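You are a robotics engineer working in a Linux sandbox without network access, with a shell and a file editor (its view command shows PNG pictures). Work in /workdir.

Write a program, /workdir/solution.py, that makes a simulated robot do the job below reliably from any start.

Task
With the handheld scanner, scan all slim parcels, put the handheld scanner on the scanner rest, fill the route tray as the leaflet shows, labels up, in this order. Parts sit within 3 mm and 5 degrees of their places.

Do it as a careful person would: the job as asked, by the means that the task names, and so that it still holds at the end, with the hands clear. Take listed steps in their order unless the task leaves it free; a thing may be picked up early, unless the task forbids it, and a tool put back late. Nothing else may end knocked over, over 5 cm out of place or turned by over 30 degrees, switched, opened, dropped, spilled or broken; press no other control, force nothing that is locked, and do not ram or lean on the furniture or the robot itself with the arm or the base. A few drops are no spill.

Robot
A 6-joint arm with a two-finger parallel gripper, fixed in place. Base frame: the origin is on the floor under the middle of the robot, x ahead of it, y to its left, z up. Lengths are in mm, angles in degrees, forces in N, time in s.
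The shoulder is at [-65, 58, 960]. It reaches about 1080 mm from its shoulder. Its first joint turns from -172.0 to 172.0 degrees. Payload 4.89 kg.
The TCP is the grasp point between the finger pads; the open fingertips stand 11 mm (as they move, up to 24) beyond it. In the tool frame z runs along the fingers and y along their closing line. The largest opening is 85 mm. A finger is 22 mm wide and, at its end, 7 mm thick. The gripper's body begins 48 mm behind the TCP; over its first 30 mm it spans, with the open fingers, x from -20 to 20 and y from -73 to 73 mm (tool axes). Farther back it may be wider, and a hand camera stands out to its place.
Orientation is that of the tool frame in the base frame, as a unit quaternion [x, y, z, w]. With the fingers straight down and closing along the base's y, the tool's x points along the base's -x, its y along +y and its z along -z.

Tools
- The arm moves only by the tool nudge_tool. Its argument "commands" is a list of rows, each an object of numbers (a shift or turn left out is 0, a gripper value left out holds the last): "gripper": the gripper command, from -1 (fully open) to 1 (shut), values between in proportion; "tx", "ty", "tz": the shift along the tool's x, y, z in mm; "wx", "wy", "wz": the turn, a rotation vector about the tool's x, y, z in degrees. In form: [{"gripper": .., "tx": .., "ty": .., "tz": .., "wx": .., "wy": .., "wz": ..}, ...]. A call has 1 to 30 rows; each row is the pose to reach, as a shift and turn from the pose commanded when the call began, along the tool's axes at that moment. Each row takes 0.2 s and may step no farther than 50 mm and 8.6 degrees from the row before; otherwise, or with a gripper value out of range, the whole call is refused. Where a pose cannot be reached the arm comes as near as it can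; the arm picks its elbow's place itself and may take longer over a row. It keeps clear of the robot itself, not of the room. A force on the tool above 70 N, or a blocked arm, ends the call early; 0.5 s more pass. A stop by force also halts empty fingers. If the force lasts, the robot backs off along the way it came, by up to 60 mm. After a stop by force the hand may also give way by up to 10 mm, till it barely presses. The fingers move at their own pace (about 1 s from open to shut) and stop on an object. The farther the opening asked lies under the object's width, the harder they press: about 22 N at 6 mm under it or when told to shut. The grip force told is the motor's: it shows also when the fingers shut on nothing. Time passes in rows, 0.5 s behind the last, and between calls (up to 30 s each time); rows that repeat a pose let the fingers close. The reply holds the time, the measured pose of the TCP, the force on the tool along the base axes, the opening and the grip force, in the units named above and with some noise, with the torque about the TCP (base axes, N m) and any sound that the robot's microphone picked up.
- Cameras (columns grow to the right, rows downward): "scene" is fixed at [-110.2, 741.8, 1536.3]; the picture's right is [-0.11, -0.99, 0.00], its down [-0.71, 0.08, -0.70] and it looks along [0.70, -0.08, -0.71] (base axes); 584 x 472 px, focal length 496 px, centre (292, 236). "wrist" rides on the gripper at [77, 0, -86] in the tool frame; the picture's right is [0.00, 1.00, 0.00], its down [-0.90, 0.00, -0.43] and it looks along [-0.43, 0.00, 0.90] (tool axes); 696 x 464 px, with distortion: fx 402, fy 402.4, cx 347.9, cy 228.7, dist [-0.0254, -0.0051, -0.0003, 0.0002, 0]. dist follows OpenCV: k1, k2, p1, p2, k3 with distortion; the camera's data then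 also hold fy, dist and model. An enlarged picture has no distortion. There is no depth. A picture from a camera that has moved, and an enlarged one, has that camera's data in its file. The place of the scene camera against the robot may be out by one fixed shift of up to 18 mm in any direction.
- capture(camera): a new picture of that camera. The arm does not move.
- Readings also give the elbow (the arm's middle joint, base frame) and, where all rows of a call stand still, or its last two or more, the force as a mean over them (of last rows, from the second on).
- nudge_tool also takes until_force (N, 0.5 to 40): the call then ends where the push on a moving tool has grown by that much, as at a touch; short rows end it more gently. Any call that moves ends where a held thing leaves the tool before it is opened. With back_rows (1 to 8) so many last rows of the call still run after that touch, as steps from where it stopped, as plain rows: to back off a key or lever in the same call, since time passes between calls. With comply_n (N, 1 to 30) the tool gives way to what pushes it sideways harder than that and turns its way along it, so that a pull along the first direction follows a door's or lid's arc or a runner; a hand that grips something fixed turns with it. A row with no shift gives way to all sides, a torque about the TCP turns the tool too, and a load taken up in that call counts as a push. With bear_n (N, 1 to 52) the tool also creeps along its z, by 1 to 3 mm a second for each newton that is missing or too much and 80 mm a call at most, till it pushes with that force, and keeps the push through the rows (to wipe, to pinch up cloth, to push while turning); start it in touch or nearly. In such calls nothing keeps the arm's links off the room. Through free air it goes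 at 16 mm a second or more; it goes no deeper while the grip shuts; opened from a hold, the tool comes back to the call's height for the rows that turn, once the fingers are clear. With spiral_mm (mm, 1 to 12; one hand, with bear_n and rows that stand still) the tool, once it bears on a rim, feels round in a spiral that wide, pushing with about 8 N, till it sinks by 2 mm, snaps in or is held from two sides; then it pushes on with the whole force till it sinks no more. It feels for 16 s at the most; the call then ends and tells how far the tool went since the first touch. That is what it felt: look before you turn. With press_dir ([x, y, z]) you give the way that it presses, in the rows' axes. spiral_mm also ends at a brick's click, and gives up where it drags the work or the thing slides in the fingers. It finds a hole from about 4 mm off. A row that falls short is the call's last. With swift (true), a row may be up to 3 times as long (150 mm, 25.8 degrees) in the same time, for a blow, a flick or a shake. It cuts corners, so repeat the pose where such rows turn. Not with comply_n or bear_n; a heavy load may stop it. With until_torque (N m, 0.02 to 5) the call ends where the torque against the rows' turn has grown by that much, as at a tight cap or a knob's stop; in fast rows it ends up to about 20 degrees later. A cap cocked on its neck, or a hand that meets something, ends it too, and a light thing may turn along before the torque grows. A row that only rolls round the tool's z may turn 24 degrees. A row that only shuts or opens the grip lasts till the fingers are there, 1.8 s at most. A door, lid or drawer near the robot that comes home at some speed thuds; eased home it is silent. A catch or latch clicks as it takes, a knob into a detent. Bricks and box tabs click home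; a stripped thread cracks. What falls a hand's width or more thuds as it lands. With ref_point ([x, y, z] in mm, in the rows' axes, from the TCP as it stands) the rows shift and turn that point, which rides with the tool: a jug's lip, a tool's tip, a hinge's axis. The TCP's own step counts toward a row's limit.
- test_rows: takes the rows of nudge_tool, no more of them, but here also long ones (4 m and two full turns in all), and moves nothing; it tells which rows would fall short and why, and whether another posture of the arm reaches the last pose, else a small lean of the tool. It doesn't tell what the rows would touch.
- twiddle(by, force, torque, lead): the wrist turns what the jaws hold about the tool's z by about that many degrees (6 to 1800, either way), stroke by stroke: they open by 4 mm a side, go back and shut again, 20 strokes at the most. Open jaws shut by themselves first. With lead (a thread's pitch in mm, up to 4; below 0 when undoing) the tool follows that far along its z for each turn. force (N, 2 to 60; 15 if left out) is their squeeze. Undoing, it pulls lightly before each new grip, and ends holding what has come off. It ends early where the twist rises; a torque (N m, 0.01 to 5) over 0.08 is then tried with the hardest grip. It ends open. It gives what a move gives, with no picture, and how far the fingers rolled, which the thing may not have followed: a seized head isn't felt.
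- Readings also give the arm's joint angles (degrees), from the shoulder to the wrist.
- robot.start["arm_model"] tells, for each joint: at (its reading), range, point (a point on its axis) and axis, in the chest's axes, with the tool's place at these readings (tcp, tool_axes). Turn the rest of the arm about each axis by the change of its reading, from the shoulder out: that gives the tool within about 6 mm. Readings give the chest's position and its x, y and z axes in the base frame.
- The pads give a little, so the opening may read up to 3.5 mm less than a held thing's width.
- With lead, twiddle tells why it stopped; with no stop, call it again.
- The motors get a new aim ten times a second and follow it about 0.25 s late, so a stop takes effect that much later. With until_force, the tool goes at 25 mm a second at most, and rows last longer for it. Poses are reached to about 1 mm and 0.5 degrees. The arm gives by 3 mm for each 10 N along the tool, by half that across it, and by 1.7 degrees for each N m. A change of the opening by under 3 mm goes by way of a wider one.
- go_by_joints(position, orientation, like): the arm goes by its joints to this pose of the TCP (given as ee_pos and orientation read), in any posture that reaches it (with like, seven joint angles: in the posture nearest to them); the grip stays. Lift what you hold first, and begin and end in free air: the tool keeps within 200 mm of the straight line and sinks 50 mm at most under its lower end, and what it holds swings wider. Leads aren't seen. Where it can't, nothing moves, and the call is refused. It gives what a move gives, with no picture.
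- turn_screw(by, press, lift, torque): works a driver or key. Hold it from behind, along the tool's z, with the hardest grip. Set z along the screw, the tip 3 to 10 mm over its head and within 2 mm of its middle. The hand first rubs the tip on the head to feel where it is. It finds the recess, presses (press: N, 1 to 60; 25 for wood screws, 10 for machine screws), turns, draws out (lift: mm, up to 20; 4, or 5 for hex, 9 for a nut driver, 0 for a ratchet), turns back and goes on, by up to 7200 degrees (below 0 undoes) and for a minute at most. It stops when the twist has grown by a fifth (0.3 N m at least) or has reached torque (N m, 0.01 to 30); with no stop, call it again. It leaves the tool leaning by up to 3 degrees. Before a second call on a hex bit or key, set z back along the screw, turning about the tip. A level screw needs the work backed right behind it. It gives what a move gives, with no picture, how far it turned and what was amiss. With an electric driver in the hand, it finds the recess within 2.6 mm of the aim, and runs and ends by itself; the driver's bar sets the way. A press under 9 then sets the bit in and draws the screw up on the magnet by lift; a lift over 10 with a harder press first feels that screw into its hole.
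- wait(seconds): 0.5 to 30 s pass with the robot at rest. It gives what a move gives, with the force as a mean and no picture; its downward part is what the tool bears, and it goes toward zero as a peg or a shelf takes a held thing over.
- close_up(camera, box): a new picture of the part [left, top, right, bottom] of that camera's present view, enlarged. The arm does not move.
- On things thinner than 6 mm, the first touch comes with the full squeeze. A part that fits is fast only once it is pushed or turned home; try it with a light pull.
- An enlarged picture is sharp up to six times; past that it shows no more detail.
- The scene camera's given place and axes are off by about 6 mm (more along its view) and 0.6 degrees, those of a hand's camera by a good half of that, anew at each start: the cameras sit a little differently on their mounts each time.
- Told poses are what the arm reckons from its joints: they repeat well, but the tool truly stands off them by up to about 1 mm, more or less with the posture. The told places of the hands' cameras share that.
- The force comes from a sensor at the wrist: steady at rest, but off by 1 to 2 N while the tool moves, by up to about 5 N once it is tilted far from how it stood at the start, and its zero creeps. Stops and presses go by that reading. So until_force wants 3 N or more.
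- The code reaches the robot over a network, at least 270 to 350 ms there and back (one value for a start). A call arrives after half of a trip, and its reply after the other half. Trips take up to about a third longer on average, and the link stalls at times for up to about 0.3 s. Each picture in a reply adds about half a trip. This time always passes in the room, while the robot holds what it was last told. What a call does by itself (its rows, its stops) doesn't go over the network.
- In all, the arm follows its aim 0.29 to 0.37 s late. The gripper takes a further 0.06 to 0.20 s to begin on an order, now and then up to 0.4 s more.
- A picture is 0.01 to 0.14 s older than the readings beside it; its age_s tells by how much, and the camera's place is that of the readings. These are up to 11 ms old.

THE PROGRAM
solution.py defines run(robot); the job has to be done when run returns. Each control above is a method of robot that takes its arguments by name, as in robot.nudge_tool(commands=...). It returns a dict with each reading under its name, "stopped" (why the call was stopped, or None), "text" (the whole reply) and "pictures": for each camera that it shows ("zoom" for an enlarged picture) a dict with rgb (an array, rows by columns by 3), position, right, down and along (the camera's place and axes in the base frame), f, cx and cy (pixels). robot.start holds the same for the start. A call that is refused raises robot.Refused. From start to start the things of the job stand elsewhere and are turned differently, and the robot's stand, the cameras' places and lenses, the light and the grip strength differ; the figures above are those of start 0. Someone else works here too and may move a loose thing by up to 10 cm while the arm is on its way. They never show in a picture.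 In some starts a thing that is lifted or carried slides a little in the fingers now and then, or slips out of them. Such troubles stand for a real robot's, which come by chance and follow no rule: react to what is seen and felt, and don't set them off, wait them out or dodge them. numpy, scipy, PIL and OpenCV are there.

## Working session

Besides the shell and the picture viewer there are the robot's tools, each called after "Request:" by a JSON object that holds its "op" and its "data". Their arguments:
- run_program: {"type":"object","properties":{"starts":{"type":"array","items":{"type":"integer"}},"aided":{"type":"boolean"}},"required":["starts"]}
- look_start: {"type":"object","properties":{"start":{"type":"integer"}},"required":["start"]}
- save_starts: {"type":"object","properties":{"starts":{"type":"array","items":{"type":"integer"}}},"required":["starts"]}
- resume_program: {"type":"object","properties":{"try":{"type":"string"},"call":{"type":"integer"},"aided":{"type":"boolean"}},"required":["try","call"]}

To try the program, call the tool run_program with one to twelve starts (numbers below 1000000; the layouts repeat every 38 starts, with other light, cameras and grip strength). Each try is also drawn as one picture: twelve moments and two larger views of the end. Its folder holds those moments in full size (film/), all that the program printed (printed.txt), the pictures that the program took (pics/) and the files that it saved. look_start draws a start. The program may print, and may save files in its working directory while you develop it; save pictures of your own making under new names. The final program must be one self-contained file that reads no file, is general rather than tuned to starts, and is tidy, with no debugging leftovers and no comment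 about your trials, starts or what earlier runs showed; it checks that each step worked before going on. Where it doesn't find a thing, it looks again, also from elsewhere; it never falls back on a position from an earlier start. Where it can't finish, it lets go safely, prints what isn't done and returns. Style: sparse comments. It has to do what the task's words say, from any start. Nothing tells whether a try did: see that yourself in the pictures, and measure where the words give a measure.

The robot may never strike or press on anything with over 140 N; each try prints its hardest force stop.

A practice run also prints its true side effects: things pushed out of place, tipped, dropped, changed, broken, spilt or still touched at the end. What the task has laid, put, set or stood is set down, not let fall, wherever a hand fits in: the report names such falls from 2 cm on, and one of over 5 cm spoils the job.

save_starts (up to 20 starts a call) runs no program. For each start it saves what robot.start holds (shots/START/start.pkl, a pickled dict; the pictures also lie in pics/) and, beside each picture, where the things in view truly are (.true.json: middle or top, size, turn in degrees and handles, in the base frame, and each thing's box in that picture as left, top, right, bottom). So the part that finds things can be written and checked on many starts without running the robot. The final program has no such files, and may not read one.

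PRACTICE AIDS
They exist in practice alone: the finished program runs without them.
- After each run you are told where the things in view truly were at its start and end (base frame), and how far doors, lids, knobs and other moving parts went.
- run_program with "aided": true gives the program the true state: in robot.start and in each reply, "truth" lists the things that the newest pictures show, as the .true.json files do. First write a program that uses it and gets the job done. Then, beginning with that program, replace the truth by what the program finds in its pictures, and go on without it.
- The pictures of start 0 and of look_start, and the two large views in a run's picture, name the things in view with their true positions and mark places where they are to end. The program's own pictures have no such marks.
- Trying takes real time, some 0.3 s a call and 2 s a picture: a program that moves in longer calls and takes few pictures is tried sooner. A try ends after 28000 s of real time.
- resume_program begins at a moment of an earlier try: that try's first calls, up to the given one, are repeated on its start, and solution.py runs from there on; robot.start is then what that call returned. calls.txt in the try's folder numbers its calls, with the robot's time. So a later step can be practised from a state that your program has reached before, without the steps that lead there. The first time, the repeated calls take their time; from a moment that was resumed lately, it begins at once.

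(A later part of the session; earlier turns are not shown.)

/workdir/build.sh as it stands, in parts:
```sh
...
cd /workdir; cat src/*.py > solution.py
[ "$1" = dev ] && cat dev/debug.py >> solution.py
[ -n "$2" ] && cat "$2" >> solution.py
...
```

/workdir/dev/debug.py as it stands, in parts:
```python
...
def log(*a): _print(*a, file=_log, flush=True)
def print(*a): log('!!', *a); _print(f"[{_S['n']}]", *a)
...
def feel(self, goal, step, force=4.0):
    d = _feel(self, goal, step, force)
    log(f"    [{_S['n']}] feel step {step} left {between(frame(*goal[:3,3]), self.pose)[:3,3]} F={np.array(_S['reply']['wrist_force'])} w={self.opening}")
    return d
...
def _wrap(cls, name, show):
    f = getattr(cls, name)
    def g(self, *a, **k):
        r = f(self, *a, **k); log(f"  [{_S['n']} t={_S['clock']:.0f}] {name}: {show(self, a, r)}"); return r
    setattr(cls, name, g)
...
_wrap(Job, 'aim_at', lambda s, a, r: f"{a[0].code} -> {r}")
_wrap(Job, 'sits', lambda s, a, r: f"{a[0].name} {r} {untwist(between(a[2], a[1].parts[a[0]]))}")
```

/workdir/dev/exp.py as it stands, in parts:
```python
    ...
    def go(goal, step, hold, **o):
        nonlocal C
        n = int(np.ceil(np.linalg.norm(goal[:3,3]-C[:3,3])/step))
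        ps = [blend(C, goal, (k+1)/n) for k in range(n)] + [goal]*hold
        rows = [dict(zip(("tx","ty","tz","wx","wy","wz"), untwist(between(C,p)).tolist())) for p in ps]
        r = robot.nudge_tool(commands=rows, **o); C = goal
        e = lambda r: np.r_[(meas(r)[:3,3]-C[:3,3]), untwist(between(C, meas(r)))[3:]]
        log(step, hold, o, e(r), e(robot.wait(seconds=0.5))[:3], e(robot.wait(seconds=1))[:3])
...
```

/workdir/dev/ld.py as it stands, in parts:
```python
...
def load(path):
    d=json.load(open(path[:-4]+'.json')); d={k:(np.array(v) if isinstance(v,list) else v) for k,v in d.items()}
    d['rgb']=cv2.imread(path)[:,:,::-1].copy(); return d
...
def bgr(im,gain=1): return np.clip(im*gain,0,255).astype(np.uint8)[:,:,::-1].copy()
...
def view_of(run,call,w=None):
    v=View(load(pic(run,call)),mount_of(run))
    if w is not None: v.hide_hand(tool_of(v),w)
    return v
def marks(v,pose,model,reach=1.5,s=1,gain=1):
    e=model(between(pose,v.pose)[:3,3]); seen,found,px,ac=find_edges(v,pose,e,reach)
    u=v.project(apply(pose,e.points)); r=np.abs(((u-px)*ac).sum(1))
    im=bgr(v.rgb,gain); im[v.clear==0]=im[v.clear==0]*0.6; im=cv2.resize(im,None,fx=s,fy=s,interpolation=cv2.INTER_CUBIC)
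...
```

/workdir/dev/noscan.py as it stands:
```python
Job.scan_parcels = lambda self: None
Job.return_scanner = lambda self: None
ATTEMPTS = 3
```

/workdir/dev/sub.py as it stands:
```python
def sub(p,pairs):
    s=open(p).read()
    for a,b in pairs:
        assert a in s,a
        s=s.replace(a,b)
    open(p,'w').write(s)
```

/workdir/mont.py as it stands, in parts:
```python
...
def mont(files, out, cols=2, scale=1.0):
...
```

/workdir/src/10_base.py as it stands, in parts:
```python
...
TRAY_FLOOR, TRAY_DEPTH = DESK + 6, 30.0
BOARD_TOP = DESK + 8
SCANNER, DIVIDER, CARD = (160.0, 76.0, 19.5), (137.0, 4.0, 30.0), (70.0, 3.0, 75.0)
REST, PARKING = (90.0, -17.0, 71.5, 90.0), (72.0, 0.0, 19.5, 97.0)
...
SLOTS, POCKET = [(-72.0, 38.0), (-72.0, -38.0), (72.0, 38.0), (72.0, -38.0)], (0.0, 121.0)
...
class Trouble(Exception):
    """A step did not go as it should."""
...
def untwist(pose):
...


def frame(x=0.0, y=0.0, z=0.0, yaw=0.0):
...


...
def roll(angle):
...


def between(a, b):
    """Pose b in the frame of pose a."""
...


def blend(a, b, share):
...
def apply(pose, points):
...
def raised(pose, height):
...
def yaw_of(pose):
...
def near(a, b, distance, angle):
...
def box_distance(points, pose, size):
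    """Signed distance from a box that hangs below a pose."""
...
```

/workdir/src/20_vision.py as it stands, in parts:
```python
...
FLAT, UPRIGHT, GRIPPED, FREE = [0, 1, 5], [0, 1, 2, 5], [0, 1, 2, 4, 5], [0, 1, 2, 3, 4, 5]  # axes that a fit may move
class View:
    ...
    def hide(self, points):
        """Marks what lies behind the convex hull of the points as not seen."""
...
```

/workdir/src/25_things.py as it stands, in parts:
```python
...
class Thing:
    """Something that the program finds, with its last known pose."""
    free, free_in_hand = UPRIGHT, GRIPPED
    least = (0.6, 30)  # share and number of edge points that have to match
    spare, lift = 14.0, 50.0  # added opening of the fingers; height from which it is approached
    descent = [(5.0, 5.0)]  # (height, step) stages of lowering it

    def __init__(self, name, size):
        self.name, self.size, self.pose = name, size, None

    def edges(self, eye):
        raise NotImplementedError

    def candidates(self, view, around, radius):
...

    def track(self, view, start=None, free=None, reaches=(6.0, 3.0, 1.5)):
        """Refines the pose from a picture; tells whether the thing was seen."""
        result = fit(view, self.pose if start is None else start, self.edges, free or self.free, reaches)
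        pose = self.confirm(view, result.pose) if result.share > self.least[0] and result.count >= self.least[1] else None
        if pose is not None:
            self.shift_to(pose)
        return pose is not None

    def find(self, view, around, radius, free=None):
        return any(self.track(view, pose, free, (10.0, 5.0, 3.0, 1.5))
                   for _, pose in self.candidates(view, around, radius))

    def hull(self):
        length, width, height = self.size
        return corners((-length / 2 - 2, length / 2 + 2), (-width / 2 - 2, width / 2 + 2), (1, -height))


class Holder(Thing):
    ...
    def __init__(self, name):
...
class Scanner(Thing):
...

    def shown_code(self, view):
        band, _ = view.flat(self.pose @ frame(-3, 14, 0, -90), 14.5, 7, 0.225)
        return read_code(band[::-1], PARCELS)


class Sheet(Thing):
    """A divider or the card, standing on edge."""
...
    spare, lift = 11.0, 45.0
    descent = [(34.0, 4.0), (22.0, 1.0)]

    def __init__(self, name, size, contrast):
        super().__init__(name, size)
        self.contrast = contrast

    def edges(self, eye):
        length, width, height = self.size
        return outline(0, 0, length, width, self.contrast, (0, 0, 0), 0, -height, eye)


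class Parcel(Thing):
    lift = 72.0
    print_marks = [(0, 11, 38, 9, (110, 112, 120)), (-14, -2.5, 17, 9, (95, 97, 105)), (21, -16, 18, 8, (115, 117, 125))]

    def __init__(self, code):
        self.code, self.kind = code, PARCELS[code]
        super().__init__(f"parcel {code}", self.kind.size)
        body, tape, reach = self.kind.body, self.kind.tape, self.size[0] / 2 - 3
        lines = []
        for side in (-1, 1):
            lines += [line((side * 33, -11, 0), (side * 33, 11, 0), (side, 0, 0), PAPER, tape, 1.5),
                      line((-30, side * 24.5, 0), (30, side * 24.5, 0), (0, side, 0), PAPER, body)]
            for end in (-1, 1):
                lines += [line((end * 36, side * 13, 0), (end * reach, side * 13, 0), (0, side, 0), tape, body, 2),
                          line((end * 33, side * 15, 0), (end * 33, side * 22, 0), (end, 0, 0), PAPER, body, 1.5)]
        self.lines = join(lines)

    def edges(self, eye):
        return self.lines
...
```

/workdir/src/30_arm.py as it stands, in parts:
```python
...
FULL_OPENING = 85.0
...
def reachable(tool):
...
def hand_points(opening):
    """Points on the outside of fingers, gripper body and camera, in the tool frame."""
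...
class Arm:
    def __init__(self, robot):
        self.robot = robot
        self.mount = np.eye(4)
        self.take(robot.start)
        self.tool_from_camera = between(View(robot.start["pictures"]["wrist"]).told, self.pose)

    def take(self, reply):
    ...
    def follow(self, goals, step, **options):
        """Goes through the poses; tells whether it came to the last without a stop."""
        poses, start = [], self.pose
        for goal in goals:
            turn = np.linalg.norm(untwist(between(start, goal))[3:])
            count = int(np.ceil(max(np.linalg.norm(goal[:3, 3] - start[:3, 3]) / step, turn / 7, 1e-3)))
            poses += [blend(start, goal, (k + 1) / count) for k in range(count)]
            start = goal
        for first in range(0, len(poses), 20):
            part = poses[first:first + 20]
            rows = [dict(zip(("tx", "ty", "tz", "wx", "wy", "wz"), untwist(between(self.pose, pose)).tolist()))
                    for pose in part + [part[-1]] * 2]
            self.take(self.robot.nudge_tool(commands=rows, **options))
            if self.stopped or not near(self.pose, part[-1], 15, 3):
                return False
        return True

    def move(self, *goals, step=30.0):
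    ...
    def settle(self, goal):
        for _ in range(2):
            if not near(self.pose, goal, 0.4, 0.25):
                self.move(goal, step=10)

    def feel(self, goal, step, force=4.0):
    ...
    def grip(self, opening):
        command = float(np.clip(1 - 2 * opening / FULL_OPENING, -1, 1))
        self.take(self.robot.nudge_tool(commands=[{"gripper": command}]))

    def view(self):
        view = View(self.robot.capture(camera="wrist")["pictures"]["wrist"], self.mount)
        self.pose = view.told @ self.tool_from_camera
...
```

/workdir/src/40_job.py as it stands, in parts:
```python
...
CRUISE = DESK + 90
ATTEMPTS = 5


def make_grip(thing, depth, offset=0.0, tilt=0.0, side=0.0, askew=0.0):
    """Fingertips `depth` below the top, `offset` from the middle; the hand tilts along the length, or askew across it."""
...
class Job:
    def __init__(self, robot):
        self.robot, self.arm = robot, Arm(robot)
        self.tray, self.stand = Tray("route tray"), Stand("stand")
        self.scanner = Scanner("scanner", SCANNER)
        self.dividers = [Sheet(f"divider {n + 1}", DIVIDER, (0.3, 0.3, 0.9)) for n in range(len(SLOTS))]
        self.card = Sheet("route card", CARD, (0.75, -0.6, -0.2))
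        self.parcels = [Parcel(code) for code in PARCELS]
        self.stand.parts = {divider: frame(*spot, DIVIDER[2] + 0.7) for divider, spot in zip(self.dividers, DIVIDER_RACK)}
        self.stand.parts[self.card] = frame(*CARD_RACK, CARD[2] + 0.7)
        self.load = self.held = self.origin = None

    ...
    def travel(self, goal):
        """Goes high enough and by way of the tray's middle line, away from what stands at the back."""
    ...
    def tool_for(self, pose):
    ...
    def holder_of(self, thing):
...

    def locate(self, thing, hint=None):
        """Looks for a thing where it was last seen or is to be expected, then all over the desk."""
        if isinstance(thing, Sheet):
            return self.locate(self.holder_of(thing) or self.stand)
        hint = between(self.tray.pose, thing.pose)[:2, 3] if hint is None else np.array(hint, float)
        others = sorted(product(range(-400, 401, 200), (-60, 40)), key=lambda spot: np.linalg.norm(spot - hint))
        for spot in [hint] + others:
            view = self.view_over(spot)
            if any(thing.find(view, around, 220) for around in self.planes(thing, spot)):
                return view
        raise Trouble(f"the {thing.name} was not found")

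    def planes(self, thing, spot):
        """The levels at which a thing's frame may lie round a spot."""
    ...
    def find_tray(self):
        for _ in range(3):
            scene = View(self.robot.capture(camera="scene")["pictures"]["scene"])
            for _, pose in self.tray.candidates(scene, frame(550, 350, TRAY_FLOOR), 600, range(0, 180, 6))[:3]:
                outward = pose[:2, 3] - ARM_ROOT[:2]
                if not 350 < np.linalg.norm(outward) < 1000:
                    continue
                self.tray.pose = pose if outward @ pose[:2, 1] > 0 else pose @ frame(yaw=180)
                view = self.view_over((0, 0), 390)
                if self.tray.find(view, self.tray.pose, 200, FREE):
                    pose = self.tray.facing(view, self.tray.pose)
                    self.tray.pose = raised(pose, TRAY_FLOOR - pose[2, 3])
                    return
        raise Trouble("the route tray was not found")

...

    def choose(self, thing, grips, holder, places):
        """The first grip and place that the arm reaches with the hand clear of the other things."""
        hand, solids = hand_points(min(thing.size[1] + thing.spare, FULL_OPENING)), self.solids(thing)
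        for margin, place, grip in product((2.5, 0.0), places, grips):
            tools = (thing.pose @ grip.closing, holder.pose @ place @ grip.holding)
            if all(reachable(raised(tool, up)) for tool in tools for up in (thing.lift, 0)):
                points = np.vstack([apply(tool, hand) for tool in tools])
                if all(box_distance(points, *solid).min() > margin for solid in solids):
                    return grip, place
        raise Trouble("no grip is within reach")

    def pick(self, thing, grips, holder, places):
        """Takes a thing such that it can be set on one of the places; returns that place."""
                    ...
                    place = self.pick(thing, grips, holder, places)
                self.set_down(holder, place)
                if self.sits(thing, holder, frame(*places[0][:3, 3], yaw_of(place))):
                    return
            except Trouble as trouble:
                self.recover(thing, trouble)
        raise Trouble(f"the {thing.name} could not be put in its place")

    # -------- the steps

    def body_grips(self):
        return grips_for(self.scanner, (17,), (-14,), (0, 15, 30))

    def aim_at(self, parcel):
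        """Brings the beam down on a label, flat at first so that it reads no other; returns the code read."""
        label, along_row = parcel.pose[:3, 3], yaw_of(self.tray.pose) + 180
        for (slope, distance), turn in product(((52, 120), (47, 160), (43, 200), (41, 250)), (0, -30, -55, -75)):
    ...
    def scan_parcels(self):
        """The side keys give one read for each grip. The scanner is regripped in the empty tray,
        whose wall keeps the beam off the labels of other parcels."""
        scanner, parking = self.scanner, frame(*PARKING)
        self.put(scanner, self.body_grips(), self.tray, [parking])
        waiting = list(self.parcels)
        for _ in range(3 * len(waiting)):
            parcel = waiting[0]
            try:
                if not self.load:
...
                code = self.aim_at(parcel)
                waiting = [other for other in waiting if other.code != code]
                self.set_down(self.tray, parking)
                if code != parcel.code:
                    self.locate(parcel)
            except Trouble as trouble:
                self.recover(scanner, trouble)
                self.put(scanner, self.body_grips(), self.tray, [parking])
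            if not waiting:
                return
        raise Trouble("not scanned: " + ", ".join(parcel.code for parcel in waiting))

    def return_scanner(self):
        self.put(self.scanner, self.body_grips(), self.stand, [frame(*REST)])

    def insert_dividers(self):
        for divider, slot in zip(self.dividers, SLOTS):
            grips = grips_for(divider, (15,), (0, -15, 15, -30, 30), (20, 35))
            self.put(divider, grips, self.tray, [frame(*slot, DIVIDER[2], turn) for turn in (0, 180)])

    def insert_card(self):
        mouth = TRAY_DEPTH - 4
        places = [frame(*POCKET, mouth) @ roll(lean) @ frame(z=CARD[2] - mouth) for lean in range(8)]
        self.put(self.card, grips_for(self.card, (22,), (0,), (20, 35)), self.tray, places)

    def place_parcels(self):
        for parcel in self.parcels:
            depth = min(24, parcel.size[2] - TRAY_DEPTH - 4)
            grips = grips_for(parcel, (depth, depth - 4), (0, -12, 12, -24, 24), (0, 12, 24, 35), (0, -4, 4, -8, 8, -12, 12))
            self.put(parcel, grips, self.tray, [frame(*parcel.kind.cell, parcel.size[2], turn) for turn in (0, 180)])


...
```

Request:
{"op": "run_program", "data": {"starts": [2], "aided": true}}

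```text
start 2: the program ran to its end; ended at 119 s after 65 calls; force stops 0; side effects: none; picture: runs/021_start2/film.png
truly, at the start (base frame, mm): handheld scanner middle [889.0, 64.0, 820.0], turned -47.0 degrees; scanner rest top [889.0, 64.0, 810.0], turned -47.0 degrees; slim parcel middle [386.0, 566.0, 783.0], turned -46.0 degrees; slim parcel middle [415.0, 794.0, 780.0], turned -51.0 degrees; slim parcel middle [450.0, 623.0, 785.0], turned 129.0 degrees; slim parcel middle [285.0, 681.0, 781.0], turned -52.0 degrees; slim parcel middle [515.0, 680.0, 782.0], turned -47.0 degrees; slim parcel middle [350.0, 737.0, 784.0], turned 134.0 degrees; white divider middle [740.0, 130.0, 774.0], turned -47.0 degrees; white divider middle [769.0, 158.0, 774.0], turned -47.0 degrees; white divider middle [798.0, 185.0, 774.0], turned -47.0 degrees; white divider middle [827.0, 213.0, 774.0], turned -47.0 degrees; orange route card middle [856.0, 240.0, 796.0], turned -47.0 degrees; grey inbound tray middle [400.0, 680.0, 756.0], turned -49.0 degrees
truly, at the end (base frame, mm): handheld scanner middle [889.0, 64.0, 820.0], turned -47.0 degrees; scanner rest top [889.0, 64.0, 810.0], turned -47.0 degrees; slim parcel middle [386.0, 566.0, 783.0], turned -46.0 degrees; slim parcel middle [415.0, 794.0, 780.0], turned -51.0 degrees; slim parcel middle [450.0, 623.0, 785.0], turned 129.0 degrees; slim parcel middle [285.0, 681.0, 781.0], turned -52.0 degrees; slim parcel middle [515.0, 680.0, 782.0], turned -47.0 degrees; slim parcel middle [350.0, 737.0, 784.0], turned 134.0 degrees; white divider middle [740.0, 130.0, 774.0], turned -47.0 degrees; white divider middle [769.0, 158.0, 774.0], turned -47.0 degrees; white divider middle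 [798.0, 185.0, 774.0], turned -47.0 degrees; white divider middle [827.0, 213.0, 774.0], turned -47.0 degrees; orange route card middle [856.0, 240.0, 796.0], turned -47.0 degrees; blue route tray middle [630.0, 441.0, 768.0], turned -49.0 degrees; long parcel middle [915.0, 444.0, 787.0], turned -7.0 degrees; wooden parts stand middle [839.0, 141.0, 780.0], turned -47.0 degrees
```

```bash
cd /workdir; tail -20 runs/021*/log.txt
```

```text
4 0 {'until_force': 4} [ 0.2  0.2 -0.2 -0.  -0.   0. ] [ 0.1  0.1 -0.1] [ 0.1  0.1 -0.1]
1 0 {'until_force': 4} [ 0.   0.  -0.8 -0.  -0.   0. ] [ 0.   0.  -0.8] [ 0.   0.  -0.8]
2 0 {'until_force': 4} [-0.2  0.1 -0.3 -0.  -0.   0. ] [-0.2  0.1 -0.2] [-0.2  0.1 -0.2]
15 0 {} [-0.3   0.   -0.3  -0.05 -0.1  -0.01] [-0.2  0.  -0.6] [-0.2  0.  -0.5]
30 0 {} [ 0.1  0.  -0.4 -0.  -0.   0. ] [ 0.   0.  -0.4] [ 0.   0.  -0.4]
30 0 {} [-0.3  0.2 -0.6 -0.  -0.   0. ] [-0.2  0.2 -0.6] [-0.2  0.2 -0.6]
30 0 {} [-0.1  0.1 -0.3 -0.  -0.   0. ] [-0.1  0.1 -0.3] [-0.1  0.1 -0.3]
30 0 {} [-0.1  0.1 -0.6 -0.  -0.   0. ] [-0.1  0.1 -0.6] [-0.1  0.1 -0.6]
30 0 {} [-0.7   0.9  -0.7   0.06 -0.15  0.01] [-0.5  0.7 -0.8] [-0.5  0.7 -0.8]
30 0 {} [ 0.2  0.1 -0.6 -0.  -0.   0. ] [ 0.   0.3 -0.7] [ 0.1  0.3 -0.7]
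4 2 {'until_force': 4} [-0.1  0.5 -0.6 -0.  -0.   0. ] [-0.1  0.5 -0.5] [-0.1  0.5 -0.5]
1 2 {'until_force': 4} [-0.1  0.2 -0.2 -0.  -0.   0. ] [-0.1  0.2 -0.1] [-0.1  0.2 -0.1]
2 2 {'until_force': 4} [ 0.   0.3 -0.3 -0.  -0.   0. ] [ 0.   0.3 -0.3] [ 0.   0.3 -0.3]
15 2 {} [-0.2  0.4 -0.2 -0.  -0.   0. ] [-0.1  0.4 -0.3] [-0.2  0.4 -0.3]
30 2 {} [-0.1  0.2 -0.3 -0.  -0.   0. ] [-0.2  0.2 -0.3] [-0.2  0.2 -0.3]
30 2 {} [-0.1  0.3 -0.5 -0.  -0.   0. ] [-0.1  0.3 -0.5] [-0.1  0.3 -0.5]
30 2 {} [-0.3  0.5 -0.5 -0.  -0.   0. ] [-0.2  0.5 -0.5] [-0.2  0.5 -0.5]
30 2 {} [ 0.   0.4 -0.2 -0.  -0.   0. ] [ 0.   0.4 -0.3] [ 0.   0.4 -0.3]
30 2 {} [-0.2  0.4 -0.5 -0.  -0.   0. ] [-0.1  0.3 -0.5] [-0.1  0.3 -0.5]
30 2 {} [ 0.3  0.5 -0.5 -0.  -0.   0. ] [ 0.2  0.6 -0.4] [ 0.3  0.6 -0.4]
```

View /workdir/tmp/a.png

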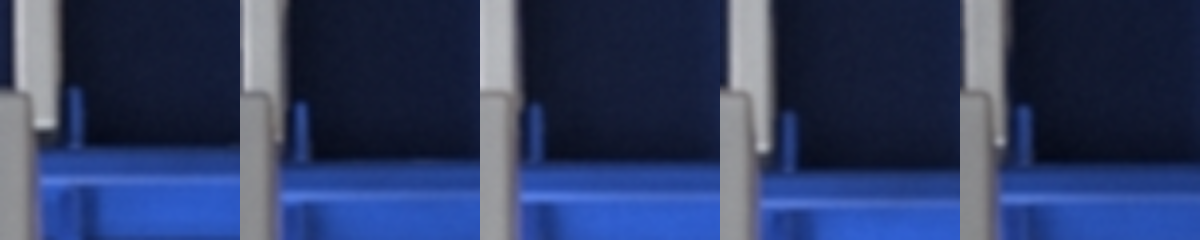

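```bash
cd /workdir; python3 - <<'EOF'
exec(open('dev/sub.py').read())
sub('src/30_arm.py',[("""        self.take(robot.start)
""","""        self.take(robot.start)
        self.aim = self.pose
"""),
("""untwist(between(self.pose, pose)).tolist()))
                    for pose in part + [part[-1]] * 2]
            self.take(self.robot.nudge_tool(commands=rows, **options))
            if self.stopped or not near(self.pose, part[-1], 15, 3):
                return False
""","""untwist(between(self.aim, pose)).tolist()))
                    for pose in part + [part[-1]]]
            self.take(self.robot.nudge_tool(commands=rows, **options))
            if self.stopped or not near(self.pose, part[-1], 15, 3):
                self.aim = self.pose
                return False
            self.aim = blend(part[-1], self.pose, 0.35)  # works off the servos' offset without chasing their scatter
"""),
("poses, start = [], self.pose","poses, start = [], self.aim"),
("""        for _ in range(2):
            if not near(self.pose, goal, 0.4, 0.25):
                self.move(goal, step=10)
""","""        for _ in range(3):
            if not near(self.pose, goal, 0.5, 0.25):
                self.move(goal, step=10)
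"""),
("""        self.take(self.robot.nudge_tool(commands=[{"gripper": command}]))
""","""        self.take(self.robot.nudge_tool(commands=[{"gripper": command}]))
        if self.stopped:
            self.aim = self.pose
""")])
sub('src/25_things.py',[("""    def hull(self):""","""    def track_in_hand(self, view, pose):
        return self.track(view, pose, GRIPPED, (10.0, 5.0, 3.0, 1.5))

    def ways_in(self, place):
        \"\"\"The poses in which it may be let go on a place, the best first.\"\"\"
        return [place, place @ frame(yaw=180)]

    def hull(self):"""),
("free, free_in_hand = UPRIGHT, GRIPPED\n    least","least"),
("def track(self, view, start=None, free=None, reaches","def track(self, view, start=None, free=UPRIGHT, reaches"),
("self.edges, free or self.free, reaches","self.edges, free, reaches"),
("def find(self, view, around, radius, free=None)","def find(self, view, around, radius, free=UPRIGHT)"),
("""    def shown_code(self""","""    def ways_in(self, place):
        return [place]

    def shown_code(self"""),
("free, free_in_hand, least = FLAT, [0, 1], (0.3, 8)","least = (0.4, 8)"),
("[(34.0, 4.0), (22.0, 1.0)]","[(34.0, 4.0), (20.0, 1.0)]"),
("""    \"\"\"A divider or the card, standing on edge.\"\"\"""","""    \"\"\"A thin part that stands on its edge.\"\"\""""),
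("""    def __init__(self, name, size, contrast):
        super().__init__(name, size)
        self.contrast = contrast

""",""),
("""self.contrast, (0, 0, 0), 0, -height, eye)
""","""self.contrast, (0, 0, 0), 0, -height, eye)

    def track_in_hand(self, view, pose):
        \"\"\"Seen edge-on it shows only its sideways place; the opening tells that it is held.\"\"\"
        if not self.track(view, pose, [1], (2.0, 1.5)):
            self.pose = pose
        return True


class Divider(Sheet):
    contrast = (0.3, 0.3, 0.9)


class Card(Sheet):
    contrast = (0.75, -0.6, -0.2)

    def ways_in(self, place):
        \"\"\"Where the pocket is too far for an upright hand, the card goes in leaning and then slides home.\"\"\"
        above_mouth = self.size[2] - TRAY_DEPTH + 4
        return [place @ frame(z=-above_mouth) @ roll(lean) @ frame(z=above_mouth) for lean in range(9)]
"""),
])
sub('dev/debug.py',[("free=None, reaches","free=UPRIGHT, reaches"),("""_wrap(Job, 'sits', lambda s, a, r: f"{a[0].name} {r} {untwist(between(a[2], a[1].parts[a[0]]))}")""",
"""_wrap(Job, 'sits', lambda s, a, r: f"{a[0].name} {r} {untwist(between(a[1].pose @ a[2], a[0].pose))}")""")])
s=open('src/40_job.py').read()
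a=s.index("    def choose("); b=s.index("    # -------- the steps")
s=s[:a]+'''    def choose(self, thing, grips, place):
        """The first grip and way in that the arm reaches with the hand clear of the other things."""
        hand, solids = hand_points(min(thing.size[1] + thing.spare, FULL_OPENING)), self.solids(thing)
        for margin, way, grip in product((2.5, 0.0), thing.ways_in(place.local), grips):
            tools = (thing.pose @ grip.closing, place.holder.pose @ way @ grip.holding)
            if all(reachable(raised(tool, up)) for tool in tools for up in (thing.lift, 0)):
                points = np.vstack([apply(tool, hand) for tool in tools])
                if all(box_distance(points, *solid).min() > margin for solid in solids):
                    return grip, way
        raise Trouble("no grip is within reach")

    def look_at(self, thing):
        """Measures a thing near the hand, and the holder that it lies in."""
        view, holder = self.arm.view(), self.holder_of(thing)
        if holder and not holder.track(view) and isinstance(thing, Sheet) or not thing.track(view):
            return False
        self.file(thing)
        return True

    def approach(self, thing, grips, place):
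        """Brings the open hand over a thing, ready for a grip that suits the place."""
        for _ in range(3):
            planned = thing.pose
            grip, self.way = self.choose(thing, grips, place)
            self.travel(raised(planned @ grip.closing, thing.lift))
            self.arm.grip(thing.size[1] + thing.spare)
            if not self.look_at(thing):
                self.locate(thing)
            elif near(planned, thing.pose, 10, 5):
                return grip
        raise Trouble("it is not where it was seen")

    def take(self, thing, grip):
        arm, seen = self.arm, thing.pose
        goal = seen @ grip.closing
        hover = raised(goal, thing.lift)
        arm.settle(hover)
        if arm.feel(goal, 5.0, 5.0) > 2.5 or not thing.track(arm.view(), free=FLAT) or not near(seen, thing.pose, 2.5, 3):
            arm.move(hover)
            raise Trouble("the fingers did not get round it")
        along, _, up = between(arm.pose @ np.linalg.inv(grip.closing), seen)[:3, 3]
        arm.grip(0)
        source = self.holder_of(thing)
        self.origin = Place(source, source.parts.pop(thing)) if source else Place(None, seen)
        self.load, self.held = thing, np.linalg.inv(grip.holding) @ frame(along, 0, up)
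        arm.move(raised(arm.aim, 6), hover, step=12)
        self.check_hold()

    def holds(self):
        return self.arm.opening > max(1.2, self.load.size[1] - 6)

    def check_hold(self):
        """Measures how the load sits in the fingers; returns the view of what lies round it."""
        arm, thing = self.arm, self.load
        view = arm.view()
        if not self.holds() or not thing.track_in_hand(view, arm.pose @ self.held):
            raise Trouble("it has slipped")
        self.held = between(arm.pose, thing.pose)
        view.hide(apply(thing.pose, thing.hull()))
        return view

    def carry_over(self, place):
        """Brings the load over a place, checking on both."""
        def hover():
            return raised(self.tool_for(place.pose), self.load.lift)

        for _ in range(4):
            self.travel(hover())
            if not place.holder.track(self.check_hold()):
                self.locate(place.holder)
            elif near(self.arm.pose, hover(), 15, 5):
                return
        raise Trouble(f"the {place.holder.name} is not where it was seen")

    def set_down(self, target, stages=()):
        """Lowers the load until it rests, and lets go. It has to pass the stages without a touch."""
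        arm, thing = self.arm, self.load
        hover = raised(self.tool_for(target), thing.lift)
        arm.settle(hover)
        for height, step in stages:
            if arm.feel(self.tool_for(target @ frame(z=height)), step) > 2.5:
                self.check_stop()
                arm.move(hover, step=10)
                raise Trouble("it met something on the way down")
        below = self.tool_for(target @ frame(z=-6))
        if arm.feel(below, 2.0, 6.0) > 7.5:
            self.check_stop()
            arm.feel(below, 2.0, 10.0)
        arm.grip(thing.size[1] + thing.spare)
        self.load, thing.pose = None, target
        arm.move(raised(arm.aim, 20), hover, step=15)

    def check_stop(self):
        if "left the tool" in (self.arm.stopped or ""):
            raise Trouble("it has slipped out")

    def deliver(self, place):
        thing, way = self.load, Place(place.holder, self.way)
        self.carry_over(way)
        self.set_down(way.pose, thing.descent)
        thing.pose = place.holder.pose @ frame(*place.local[:3, 3], yaw_of(self.way))
        self.file(thing)
        if not self.look_at(thing):
            raise Trouble("it is not seen in its place")

    def sits(self, thing, place):
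        return any(near(place.holder.pose @ way, thing.pose, thing.play, 2.5) for way in thing.ways_in(place.local))

    def put_back(self):
        """Sets the load down where it was taken from, however it hangs in the fingers."""
        thing, origin = self.load, self.origin
        self.travel(raised(self.tool_for(origin.pose), thing.lift))
        self.set_down(origin.pose)
        self.file(thing)

    def recover(self, thing, trouble):
        """After a hitch: goes on with a load that is seen in the fingers, or else looks for the thing anew."""
        print(f"{thing.name}: {trouble}")
        arm = self.arm
        if self.load:
            arm.grip(0)
            if not self.holds():
                thing.pose, self.load = arm.pose @ self.held, None
                arm.grip(thing.size[1] + thing.spare)
            elif isinstance(thing, Sheet) or not thing.track_in_hand(arm.view(), arm.pose @ self.held):
                self.put_back()
            else:
                self.held = between(arm.pose, thing.pose)
                return
        self.locate(thing)

    def put(self, thing, grips, place):
        for _ in range(ATTEMPTS):
            try:
                if not self.load:
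                    grip = self.approach(thing, grips, place)
                    if self.sits(thing, place):
                        return
                    self.take(thing, grip)
                self.deliver(place)
                if self.sits(thing, place):
                    return
            except Trouble as trouble:
                self.recover(thing, trouble)
        raise Trouble(f"the {thing.name} could not be put in its place")

'''+s[b:]
open('src/40_job.py','w').write(s)
sub('src/40_job.py',[("""ATTEMPTS = 5

""",'''ATTEMPTS = 6


class Place(namedtuple("Place", "holder local")):
    """A pose that goes along with a holder or, without one, is fixed."""

    @property
    def pose(self):
        return self.holder.pose @ self.local if self.holder else self.local

'''),
("""[Sheet(f"divider {n + 1}", DIVIDER, (0.3, 0.3, 0.9)) for n""","""[Divider(f"divider {n + 1}", DIVIDER) for n"""),
("""Sheet("route card", CARD, (0.75, -0.6, -0.2))""","""Card("route card", CARD)"""),
("self.load = self.held = self.origin = None","self.load = self.held = self.origin = self.way = None"),
("""    def locate(self, thing, hint=None):""",'''    def file(self, thing):
        """Notes in which holder a thing lies, if in any."""
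        for holder in (self.tray, self.stand):
            holder.parts.pop(thing, None)
            local = between(holder.pose, thing.pose)
            if abs(local[0, 3]) < 140 and abs(local[1, 3]) < 126:
                holder.parts[thing] = local

    def locate(self, thing, hint=None):'''),
("""            return self.locate(self.holder_of(thing) or self.stand)
""","""            thing.pose = raised(thing.pose, BOARD_TOP + thing.size[2] - thing.pose[2, 3])
            self.file(thing)
            return self.locate(self.holder_of(thing) or self.stand)
"""),
("""            if any(thing.find(view, around, 220) for around in self.planes(thing, spot)):
""","""            if any(thing.find(view, around, 220) for around in self.planes(thing, spot)):
                if self.stand.pose is not None and not isinstance(thing, Holder):
                    self.file(thing)
"""),
("""        scanner, parking = self.scanner, frame(*PARKING)
        self.put(scanner, self.body_grips(), self.tray, [parking])""","""        scanner, parking = self.scanner, Place(self.tray, frame(*PARKING))
        self.put(scanner, self.body_grips(), parking)"""),
("""                    self.pick(scanner, [make_grip(scanner, 17, 18.5, 35, 180)], self.tray, [parking])
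""","""                    self.take(scanner, self.approach(scanner, [make_grip(scanner, 17, 18.5, 35, 180)], parking))
"""),
("self.set_down(self.tray, parking)","self.deliver(parking)"),
("self.put(scanner, self.body_grips(), self.tray, [parking])","self.put(scanner, self.body_grips(), parking)"),
("self.body_grips(), self.stand, [frame(*REST)])","self.body_grips(), Place(self.stand, frame(*REST)))"),
("self.tray, [frame(*slot, DIVIDER[2], turn) for turn in (0, 180)])","Place(self.tray, frame(*slot, DIVIDER[2])))"),
("""        mouth = TRAY_DEPTH - 4
        places = [frame(*POCKET, mouth) @ roll(lean) @ frame(z=CARD[2] - mouth) for lean in range(8)]
""",""),
("(20, 35)), self.tray, places)","(20, 35)), Place(self.tray, frame(*POCKET, CARD[2])))"),
("self.tray, [frame(*parcel.kind.cell, parcel.size[2], turn) for turn in (0, 180)])","Place(self.tray, frame(*parcel.kind.cell, parcel.size[2])))"),
])
sub('src/25_things.py',[("    descent = [(5.0, 5.0)]","    play = 2.0  # how far from its place it may sit\n    descent = [(5.0, 5.0)]"),("    spare, lift = 11.0, 45.0\n","    spare, lift, play = 11.0, 45.0, 2.6\n")])
sub('dev/debug.py',[("a[1].pose @ a[2], a[0].pose","a[1].pose, a[0].pose"),("""f"{a[0].name} {r} {untwist(between(a[1].pose, a[0].pose))}")""","""f"{a[0].name} {r} {untwist(between(a[1].pose, a[0].pose)) if near(a[1].pose, a[0].pose, 30, 999) else ''}")""")])
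EOF
./build.sh dev dev/noscan.py
```

```text
1101 solution.py
```

Request:
{"op": "run_program", "data": {"starts": [2], "aided": true}}

```text
start 2: the program ran to its end; ended at 327 s after 158 calls; force stops 1, the hardest at 107 N; side effects: none; picture: runs/022_start2/film.png
truly, at the start (base frame, mm): handheld scanner middle [889.0, 64.0, 820.0], turned -47.0 degrees; scanner rest top [889.0, 64.0, 810.0], turned -47.0 degrees; slim parcel middle [386.0, 566.0, 783.0], turned -46.0 degrees; slim parcel middle [415.0, 794.0, 780.0], turned -51.0 degrees; slim parcel middle [450.0, 623.0, 785.0], turned 129.0 degrees; slim parcel middle [285.0, 681.0, 781.0], turned -52.0 degrees; slim parcel middle [515.0, 680.0, 782.0], turned -47.0 degrees; slim parcel middle [350.0, 737.0, 784.0], turned 134.0 degrees; white divider middle [740.0, 130.0, 774.0], turned -47.0 degrees; white divider middle [769.0, 158.0, 774.0], turned -47.0 degrees; white divider middle [798.0, 185.0, 774.0], turned -47.0 degrees; white divider middle [827.0, 213.0, 774.0], turned -47.0 degrees; orange route card middle [856.0, 240.0, 796.0], turned -47.0 degrees; grey inbound tray middle [400.0, 680.0, 756.0], turned -49.0 degrees
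truly, at the end (base frame, mm): handheld scanner middle [889.0, 64.0, 820.0], turned -47.0 degrees; scanner rest top [889.0, 64.0, 810.0], turned -47.0 degrees; slim parcel middle [386.0, 566.0, 783.0], turned -46.0 degrees; slim parcel middle [415.0, 794.0, 780.0], turned -51.0 degrees; slim parcel middle [450.0, 623.0, 785.0], turned 129.0 degrees; slim parcel middle [285.0, 681.0, 781.0], turned -52.0 degrees; slim parcel middle [515.0, 680.0, 782.0], turned -47.0 degrees; slim parcel middle [350.0, 737.0, 784.0], turned 134.0 degrees; white divider middle [607.0, 518.0, 771.0], turned -49.0 degrees; white divider middle [550.0, 468.0, 771.0], turned -49.0 degrees; white divider middle [702.0, 409.0, 771.0], turned -49.0 degrees; white divider middle [646.0, 358.0, 771.0], turned -49.0 degrees; orange route card middle [718.0, 519.0, 799.0], turned -49.0 degrees; blue route tray middle [630.0, 441.0, 768.0], turned -49.0 degrees
truly, parts that move: front scan key slides from 0 (shut) to 1 (open) mm: -0 at the start, -0 to -0 on the way, -0 at the end; left scan key slides from 0 (shut) to 1 (open) mm: -0 at the start, -0 to -0 on the way, -0 at the end
[136] route card: the arm stopped short (stopped in row 15: the force on the tool passed its limit at 107 N (the readings are from after the stop); the commanded pose is now the measured one)
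[155] route card: the fingers did not get round it
[158] Stopped: the route card could not be put in its place. Not done: insert the route card; put the parcels in the tray.
```

```bash
cd /workdir; cat > lg <<'EOF'
#!/bin/sh
# lg run from to
grep -v "FAIL.*share=0.0" runs/$1*/log.txt | awk -v a=$2 -v b=$3 '{ if (match($0,/\[[0-9]+/)) { s=substr($0,RSTART+1,RLENGTH-1)+0; if ($0 !~ /^!!/) n=s } if (n>=a && n<=b) print }' | sed 's/  */ /g; s/stopped in //; s/the force on the tool changed by.*F=/touch F=/' | cut -c1-190
EOF
chmod +x lg; grep -E "sits.*\[ ?-?[0-9]" runs/022*/log.txt | cut -c1-100 | grep -v "False $"; ./lg 022 100 158
```

```text
  [42 t=94] sits: divider 1 True [-0.15  0.58 -0.53  0.   -0.   -0.03]
  [62 t=133] sits: divider 2 True [-0.26  0.13 -0.15  0.   -0.    0.  ]
  [84 t=173] sits: divider 3 True [-0.16  0.22 -0.76  0.   -0.    0.04]
  [107 t=219] sits: divider 4 True [ 2.04 -0.23 -0.35  0.   -0.    0.2 ]
  [150 t=311] sits: route card False [ -3.84 -11.     1.81   0.    -0.    -0.11]
 [102] feel step 4.0 left [0.59 0.53 0.39] F=[-0.7 -0.5 0.2] w=4.0
 [103] feel step 1.0 left [ 0.09 0.53 -0.21] F=[-0.3 -0.8 0.2] w=4.0
 [104 t=215] STOP row 14: touch F=[-0.1 -0.5 0.4] at [616.3 390. 796.1] w=4.0
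 [104] feel step 2.0 left [-0.01 -0.07 5.29] F=[-0.1 -0.5 0.4] w=4.0
 [107] track route tray ok d=[-0.03 -0.27 0.11 0. -0. -0.08] share=0.80 n=317 at [625.28 437.77 755.62 -48.7 ]
 [107] track divider 4 ok d=[ 2.04 -0.23 -0.35 0. -0. 0.2 ] share=1.00 n=94 at [645.43 356.91 785.28 -48.5 ]
 [107 t=219] sits: divider 4 True [ 2.04 -0.23 -0.35 0. -0. 0.2 ]
 [107 t=219] choose: route card grip [8.35 0. 4.7 ] z [-0.34 0. -0.94] x -0.9 place [ 0. 121. 75. 0. 0. 0.]
 [111] track stand ok d=[-0.22 0.41 0.18 0. -0. 0.06] share=0.87 n=185 at [839.69 141.75 758.14 -46.36]
 [111] track route card ok d=[ 0.07 -0.05 -1.17 0. -0. -0.08] share=0.56 n=27 at [856.18 240.3 832.67 -46.44]
 [111 t=230] sits: route card False 
 [115] feel step 5.0 left [-0.04 -0.15 0.03] F=[ 0.4 -0.4 1. ] w=14.1
 [116] track route card ok d=[-0.11 0.23 0. 0. -0. 0.03] share=0.67 n=32 at [856.28 240.54 832.67 -46.41]
 [117] shut w=2.5 f=20.1
 [119] track route card ok d=[-0. -0.62 0. 0. -0. 0. ] share=0.72 n=13 at [856.03 240.34 877.67 -46.39]
 [122] track route card ok d=[ 0. -0.12 0. 0. -0. 0. ] share=0.94 n=17 at [717.49 518.2 875.5 -48.88]
 [122] track route tray ok d=[ 0.25 0.09 0.51 0. -0. 0.18] share=0.86 n=397 at [625.51 437.64 756.14 -48.52]
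 [126] feel step 4.0 left [ 0.35 0.19 -0.26] F=[ 0.6 -0.1 0.9] w=2.5
 [127] feel step 1.0 left [ 0.05 -0.21 -0.06] F=[ 0.2 -0.5 0.9] w=2.5
 [128 t=263] STOP row 11: touch F=[0.7 0.3 1.1] at [722.1 512.1 840.6] w=2.5
 [128] feel step 2.0 left [-0.15 0.09 10.54] F=[0.7 0.3 1.1] w=2.5
 [129 t=264] STOP row 5: touch F=[0.6 0.1 2. ] at [722.2 512.2 840.6] w=2.5
 [129] feel step 2.0 left [-0.05 0.19 10.54] F=[0.6 0.1 2. ] w=2.5
 [132] track route tray ok d=[ 0.17 -0.32 -0.19 0. -0. -0.02] share=0.75 n=389 at [625.38 437.3 755.94 -48.54]
 [132] track route card ok d=[-0.05 -1.32 40.25 0. -0. 0.07] share=0.72 n=29 at [715.03 516.58 871.19 -48.47]
 [132 t=268] sits: route card False 
 [132 t=268] choose: route card grip [8.35 0. 4.7 ] z [-0.34 0. -0.94] x -0.9 place [ 0. 121. 75. 0. 0. 0.]
 [135] track route tray ok d=[-0.25 0.36 -0.15 0. -0. 0.03] share=0.85 n=533 at [625.48 437.73 755.79 -48.51]
 [135] track route card ok d=[ -3.8 -11.07 -228.89 0. -0. -0.1 ] share=0.94 n=45 at [704.3 512.55 642.15 -48.54]
 [135 t=274] choose: route card grip [8.35 0. 4.7 ] z [-0.34 0. -0.94] x -0.9 place [ 0. 121. 75. 0. 0. 0.]
 [136 t=278] STOP row 15: the force on the tool passed its F=[-1.5 -0.3 5.8] at [719.3 513.5 853.7] w=16.0
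!! route card: the arm stopped short (row 15: the force on the tool passed its limit at 107 N (the readings are from after the stop); the commanded pose is now the measured one)
 [139] track route tray ok d=[-0.24 -0.11 -0.15 0. -0. 0.07] share=0.93 n=811 at [625.24 437.84 755.64 -48.44]
 [139 t=286] choose: route card grip [8.35 0. 4.7 ] z [-0.34 0. -0.94] x -0.9 place [ 0. 121. 75. 0. 0. 0.]
 [143] track route tray ok d=[ 0.3 0.13 0.54 0. -0. -0.03] share=0.76 n=383 at [625.54 437.7 756.18 -48.48]
 [143] track route card FAIL d=[-0. 1.65 -0.01 0. -0. -0.02] share=0.40 n=19 at [705.54 513.66 833.38 -48.53]
 [146] track route tray ok d=[-0.65 -0.04 -0.42 0. -0. 0.01] share=0.93 n=802 at [625.08 438.16 755.77 -48.47]
 [146 t=302] choose: route card grip [8.35 0. 4.7 ] z [-0.34 0. -0.94] x -0.9 place [ 0. 121. 75. 0. 0. 0.]
 [150] track route tray ok d=[ 0.47 0.14 0.6 0. -0. 0.02] share=0.76 n=381 at [625.5 437.91 756.36 -48.45]
 [150] track route card ok d=[-0. 1.4 -0.01 0. -0. -0.08] share=0.44 n=21 at [705.27 513.74 833.17 -48.56]
 [150 t=311] sits: route card False [ -3.84 -11. 1.81 0. -0. -0.11]
 [154 t=318] STOP row 8: touch F=[-0.4 -0.8 1.1] at [710.6 507.5 856.7] w=14.1
 [154] feel step 5.0 left [-0.2 0.01 18.83] F=[-0.4 -0.8 1.1] w=14.1
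!! route card: the fingers did not get round it
 [158] track route tray ok d=[-0.51 -0.19 -0.64 0. -0. 0. ] share=0.92 n=800 at [625.02 438.17 755.72 -48.44]
!! Stopped: the route card could not be put in its place. Not done: insert the route card; put the parcels in the tray.
```

```bash
cd /workdir; ./lg 022 84 101; cat > dev/t.py <<'EOF'
exec(open('dev/ld.py').read())
d=Divider('d',DIVIDER); c=Card('c',CARD)
ims=[marks(view_of(22,107,15),frame(645.43,356.91,785.28,-48.5),d.edges), marks(view_of(22,111,14),frame(856.18,240.3,832.67,-46.44),c.edges),marks(view_of(22,132,14),frame(717.2,518.3,836,-48.5),c.edges),bgr(view_of(22,139,14).rgb)]
mont(ims,'tmp/a.png',2,1)
EOF
python3 dev/t.py
```

```text
 [84] track route tray ok d=[-0.34 -0.13 0.34 0. -0. -0. ] share=0.82 n=291 at [625.17 438.06 756.43 -48.53]
 [84] track divider 3 ok d=[-0.16 0.22 -0.76 0. -0. 0.04] share=0.65 n=61 at [701.39 409.53 785.67 -48.49]
 [84 t=173] sits: divider 3 True [-0.16 0.22 -0.76 0. -0. 0.04]
 [84 t=173] choose: divider 4 grip [-44.02 0. 11.33] z [ 0.57 -0. -0.82] x 0.8 place [ 72. -38. 30. 0. 0. 0.]
 [88] track stand ok d=[ 0.64 -0.08 0.14 0. -0. 0.02] share=0.96 n=229 at [839.55 141.31 757.96 -46.42]
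 [88] track divider 4 ok d=[-0.07 0.08 -0.35 0. -0. 0.05] share=1.00 n=94 at [827.17 212.46 788.31 -46.37]
 [88 t=185] sits: divider 4 False 
 [92] feel step 5.0 left [ 0.21 -0.02 -0.45] F=[-0.6 -0.3 -0.1] w=14.8
 [93] track divider 4 ok d=[-0.17 -0. 0. 0. -0. 0.04] share=0.98 n=92 at [827.05 212.57 788.31 -46.33]
 [94] shut w=4.0 f=21.2
 [96] track divider 4 ok d=[-0. 0.56 0. 0. 0. 0. ] share=1.00 n=56 at [827.04 212.37 833.12 -46.44]
 [98] track divider 4 ok d=[ 0. -0.03 -0. -0. 0. 0. ] share=1.00 n=56 at [644.85 357.08 832.25 -48.49]
 [98] track route tray ok d=[ 0.31 0.16 -0.92 0. -0. -0.09] share=0.90 n=272 at [625.5 437.93 755.51 -48.62]
```

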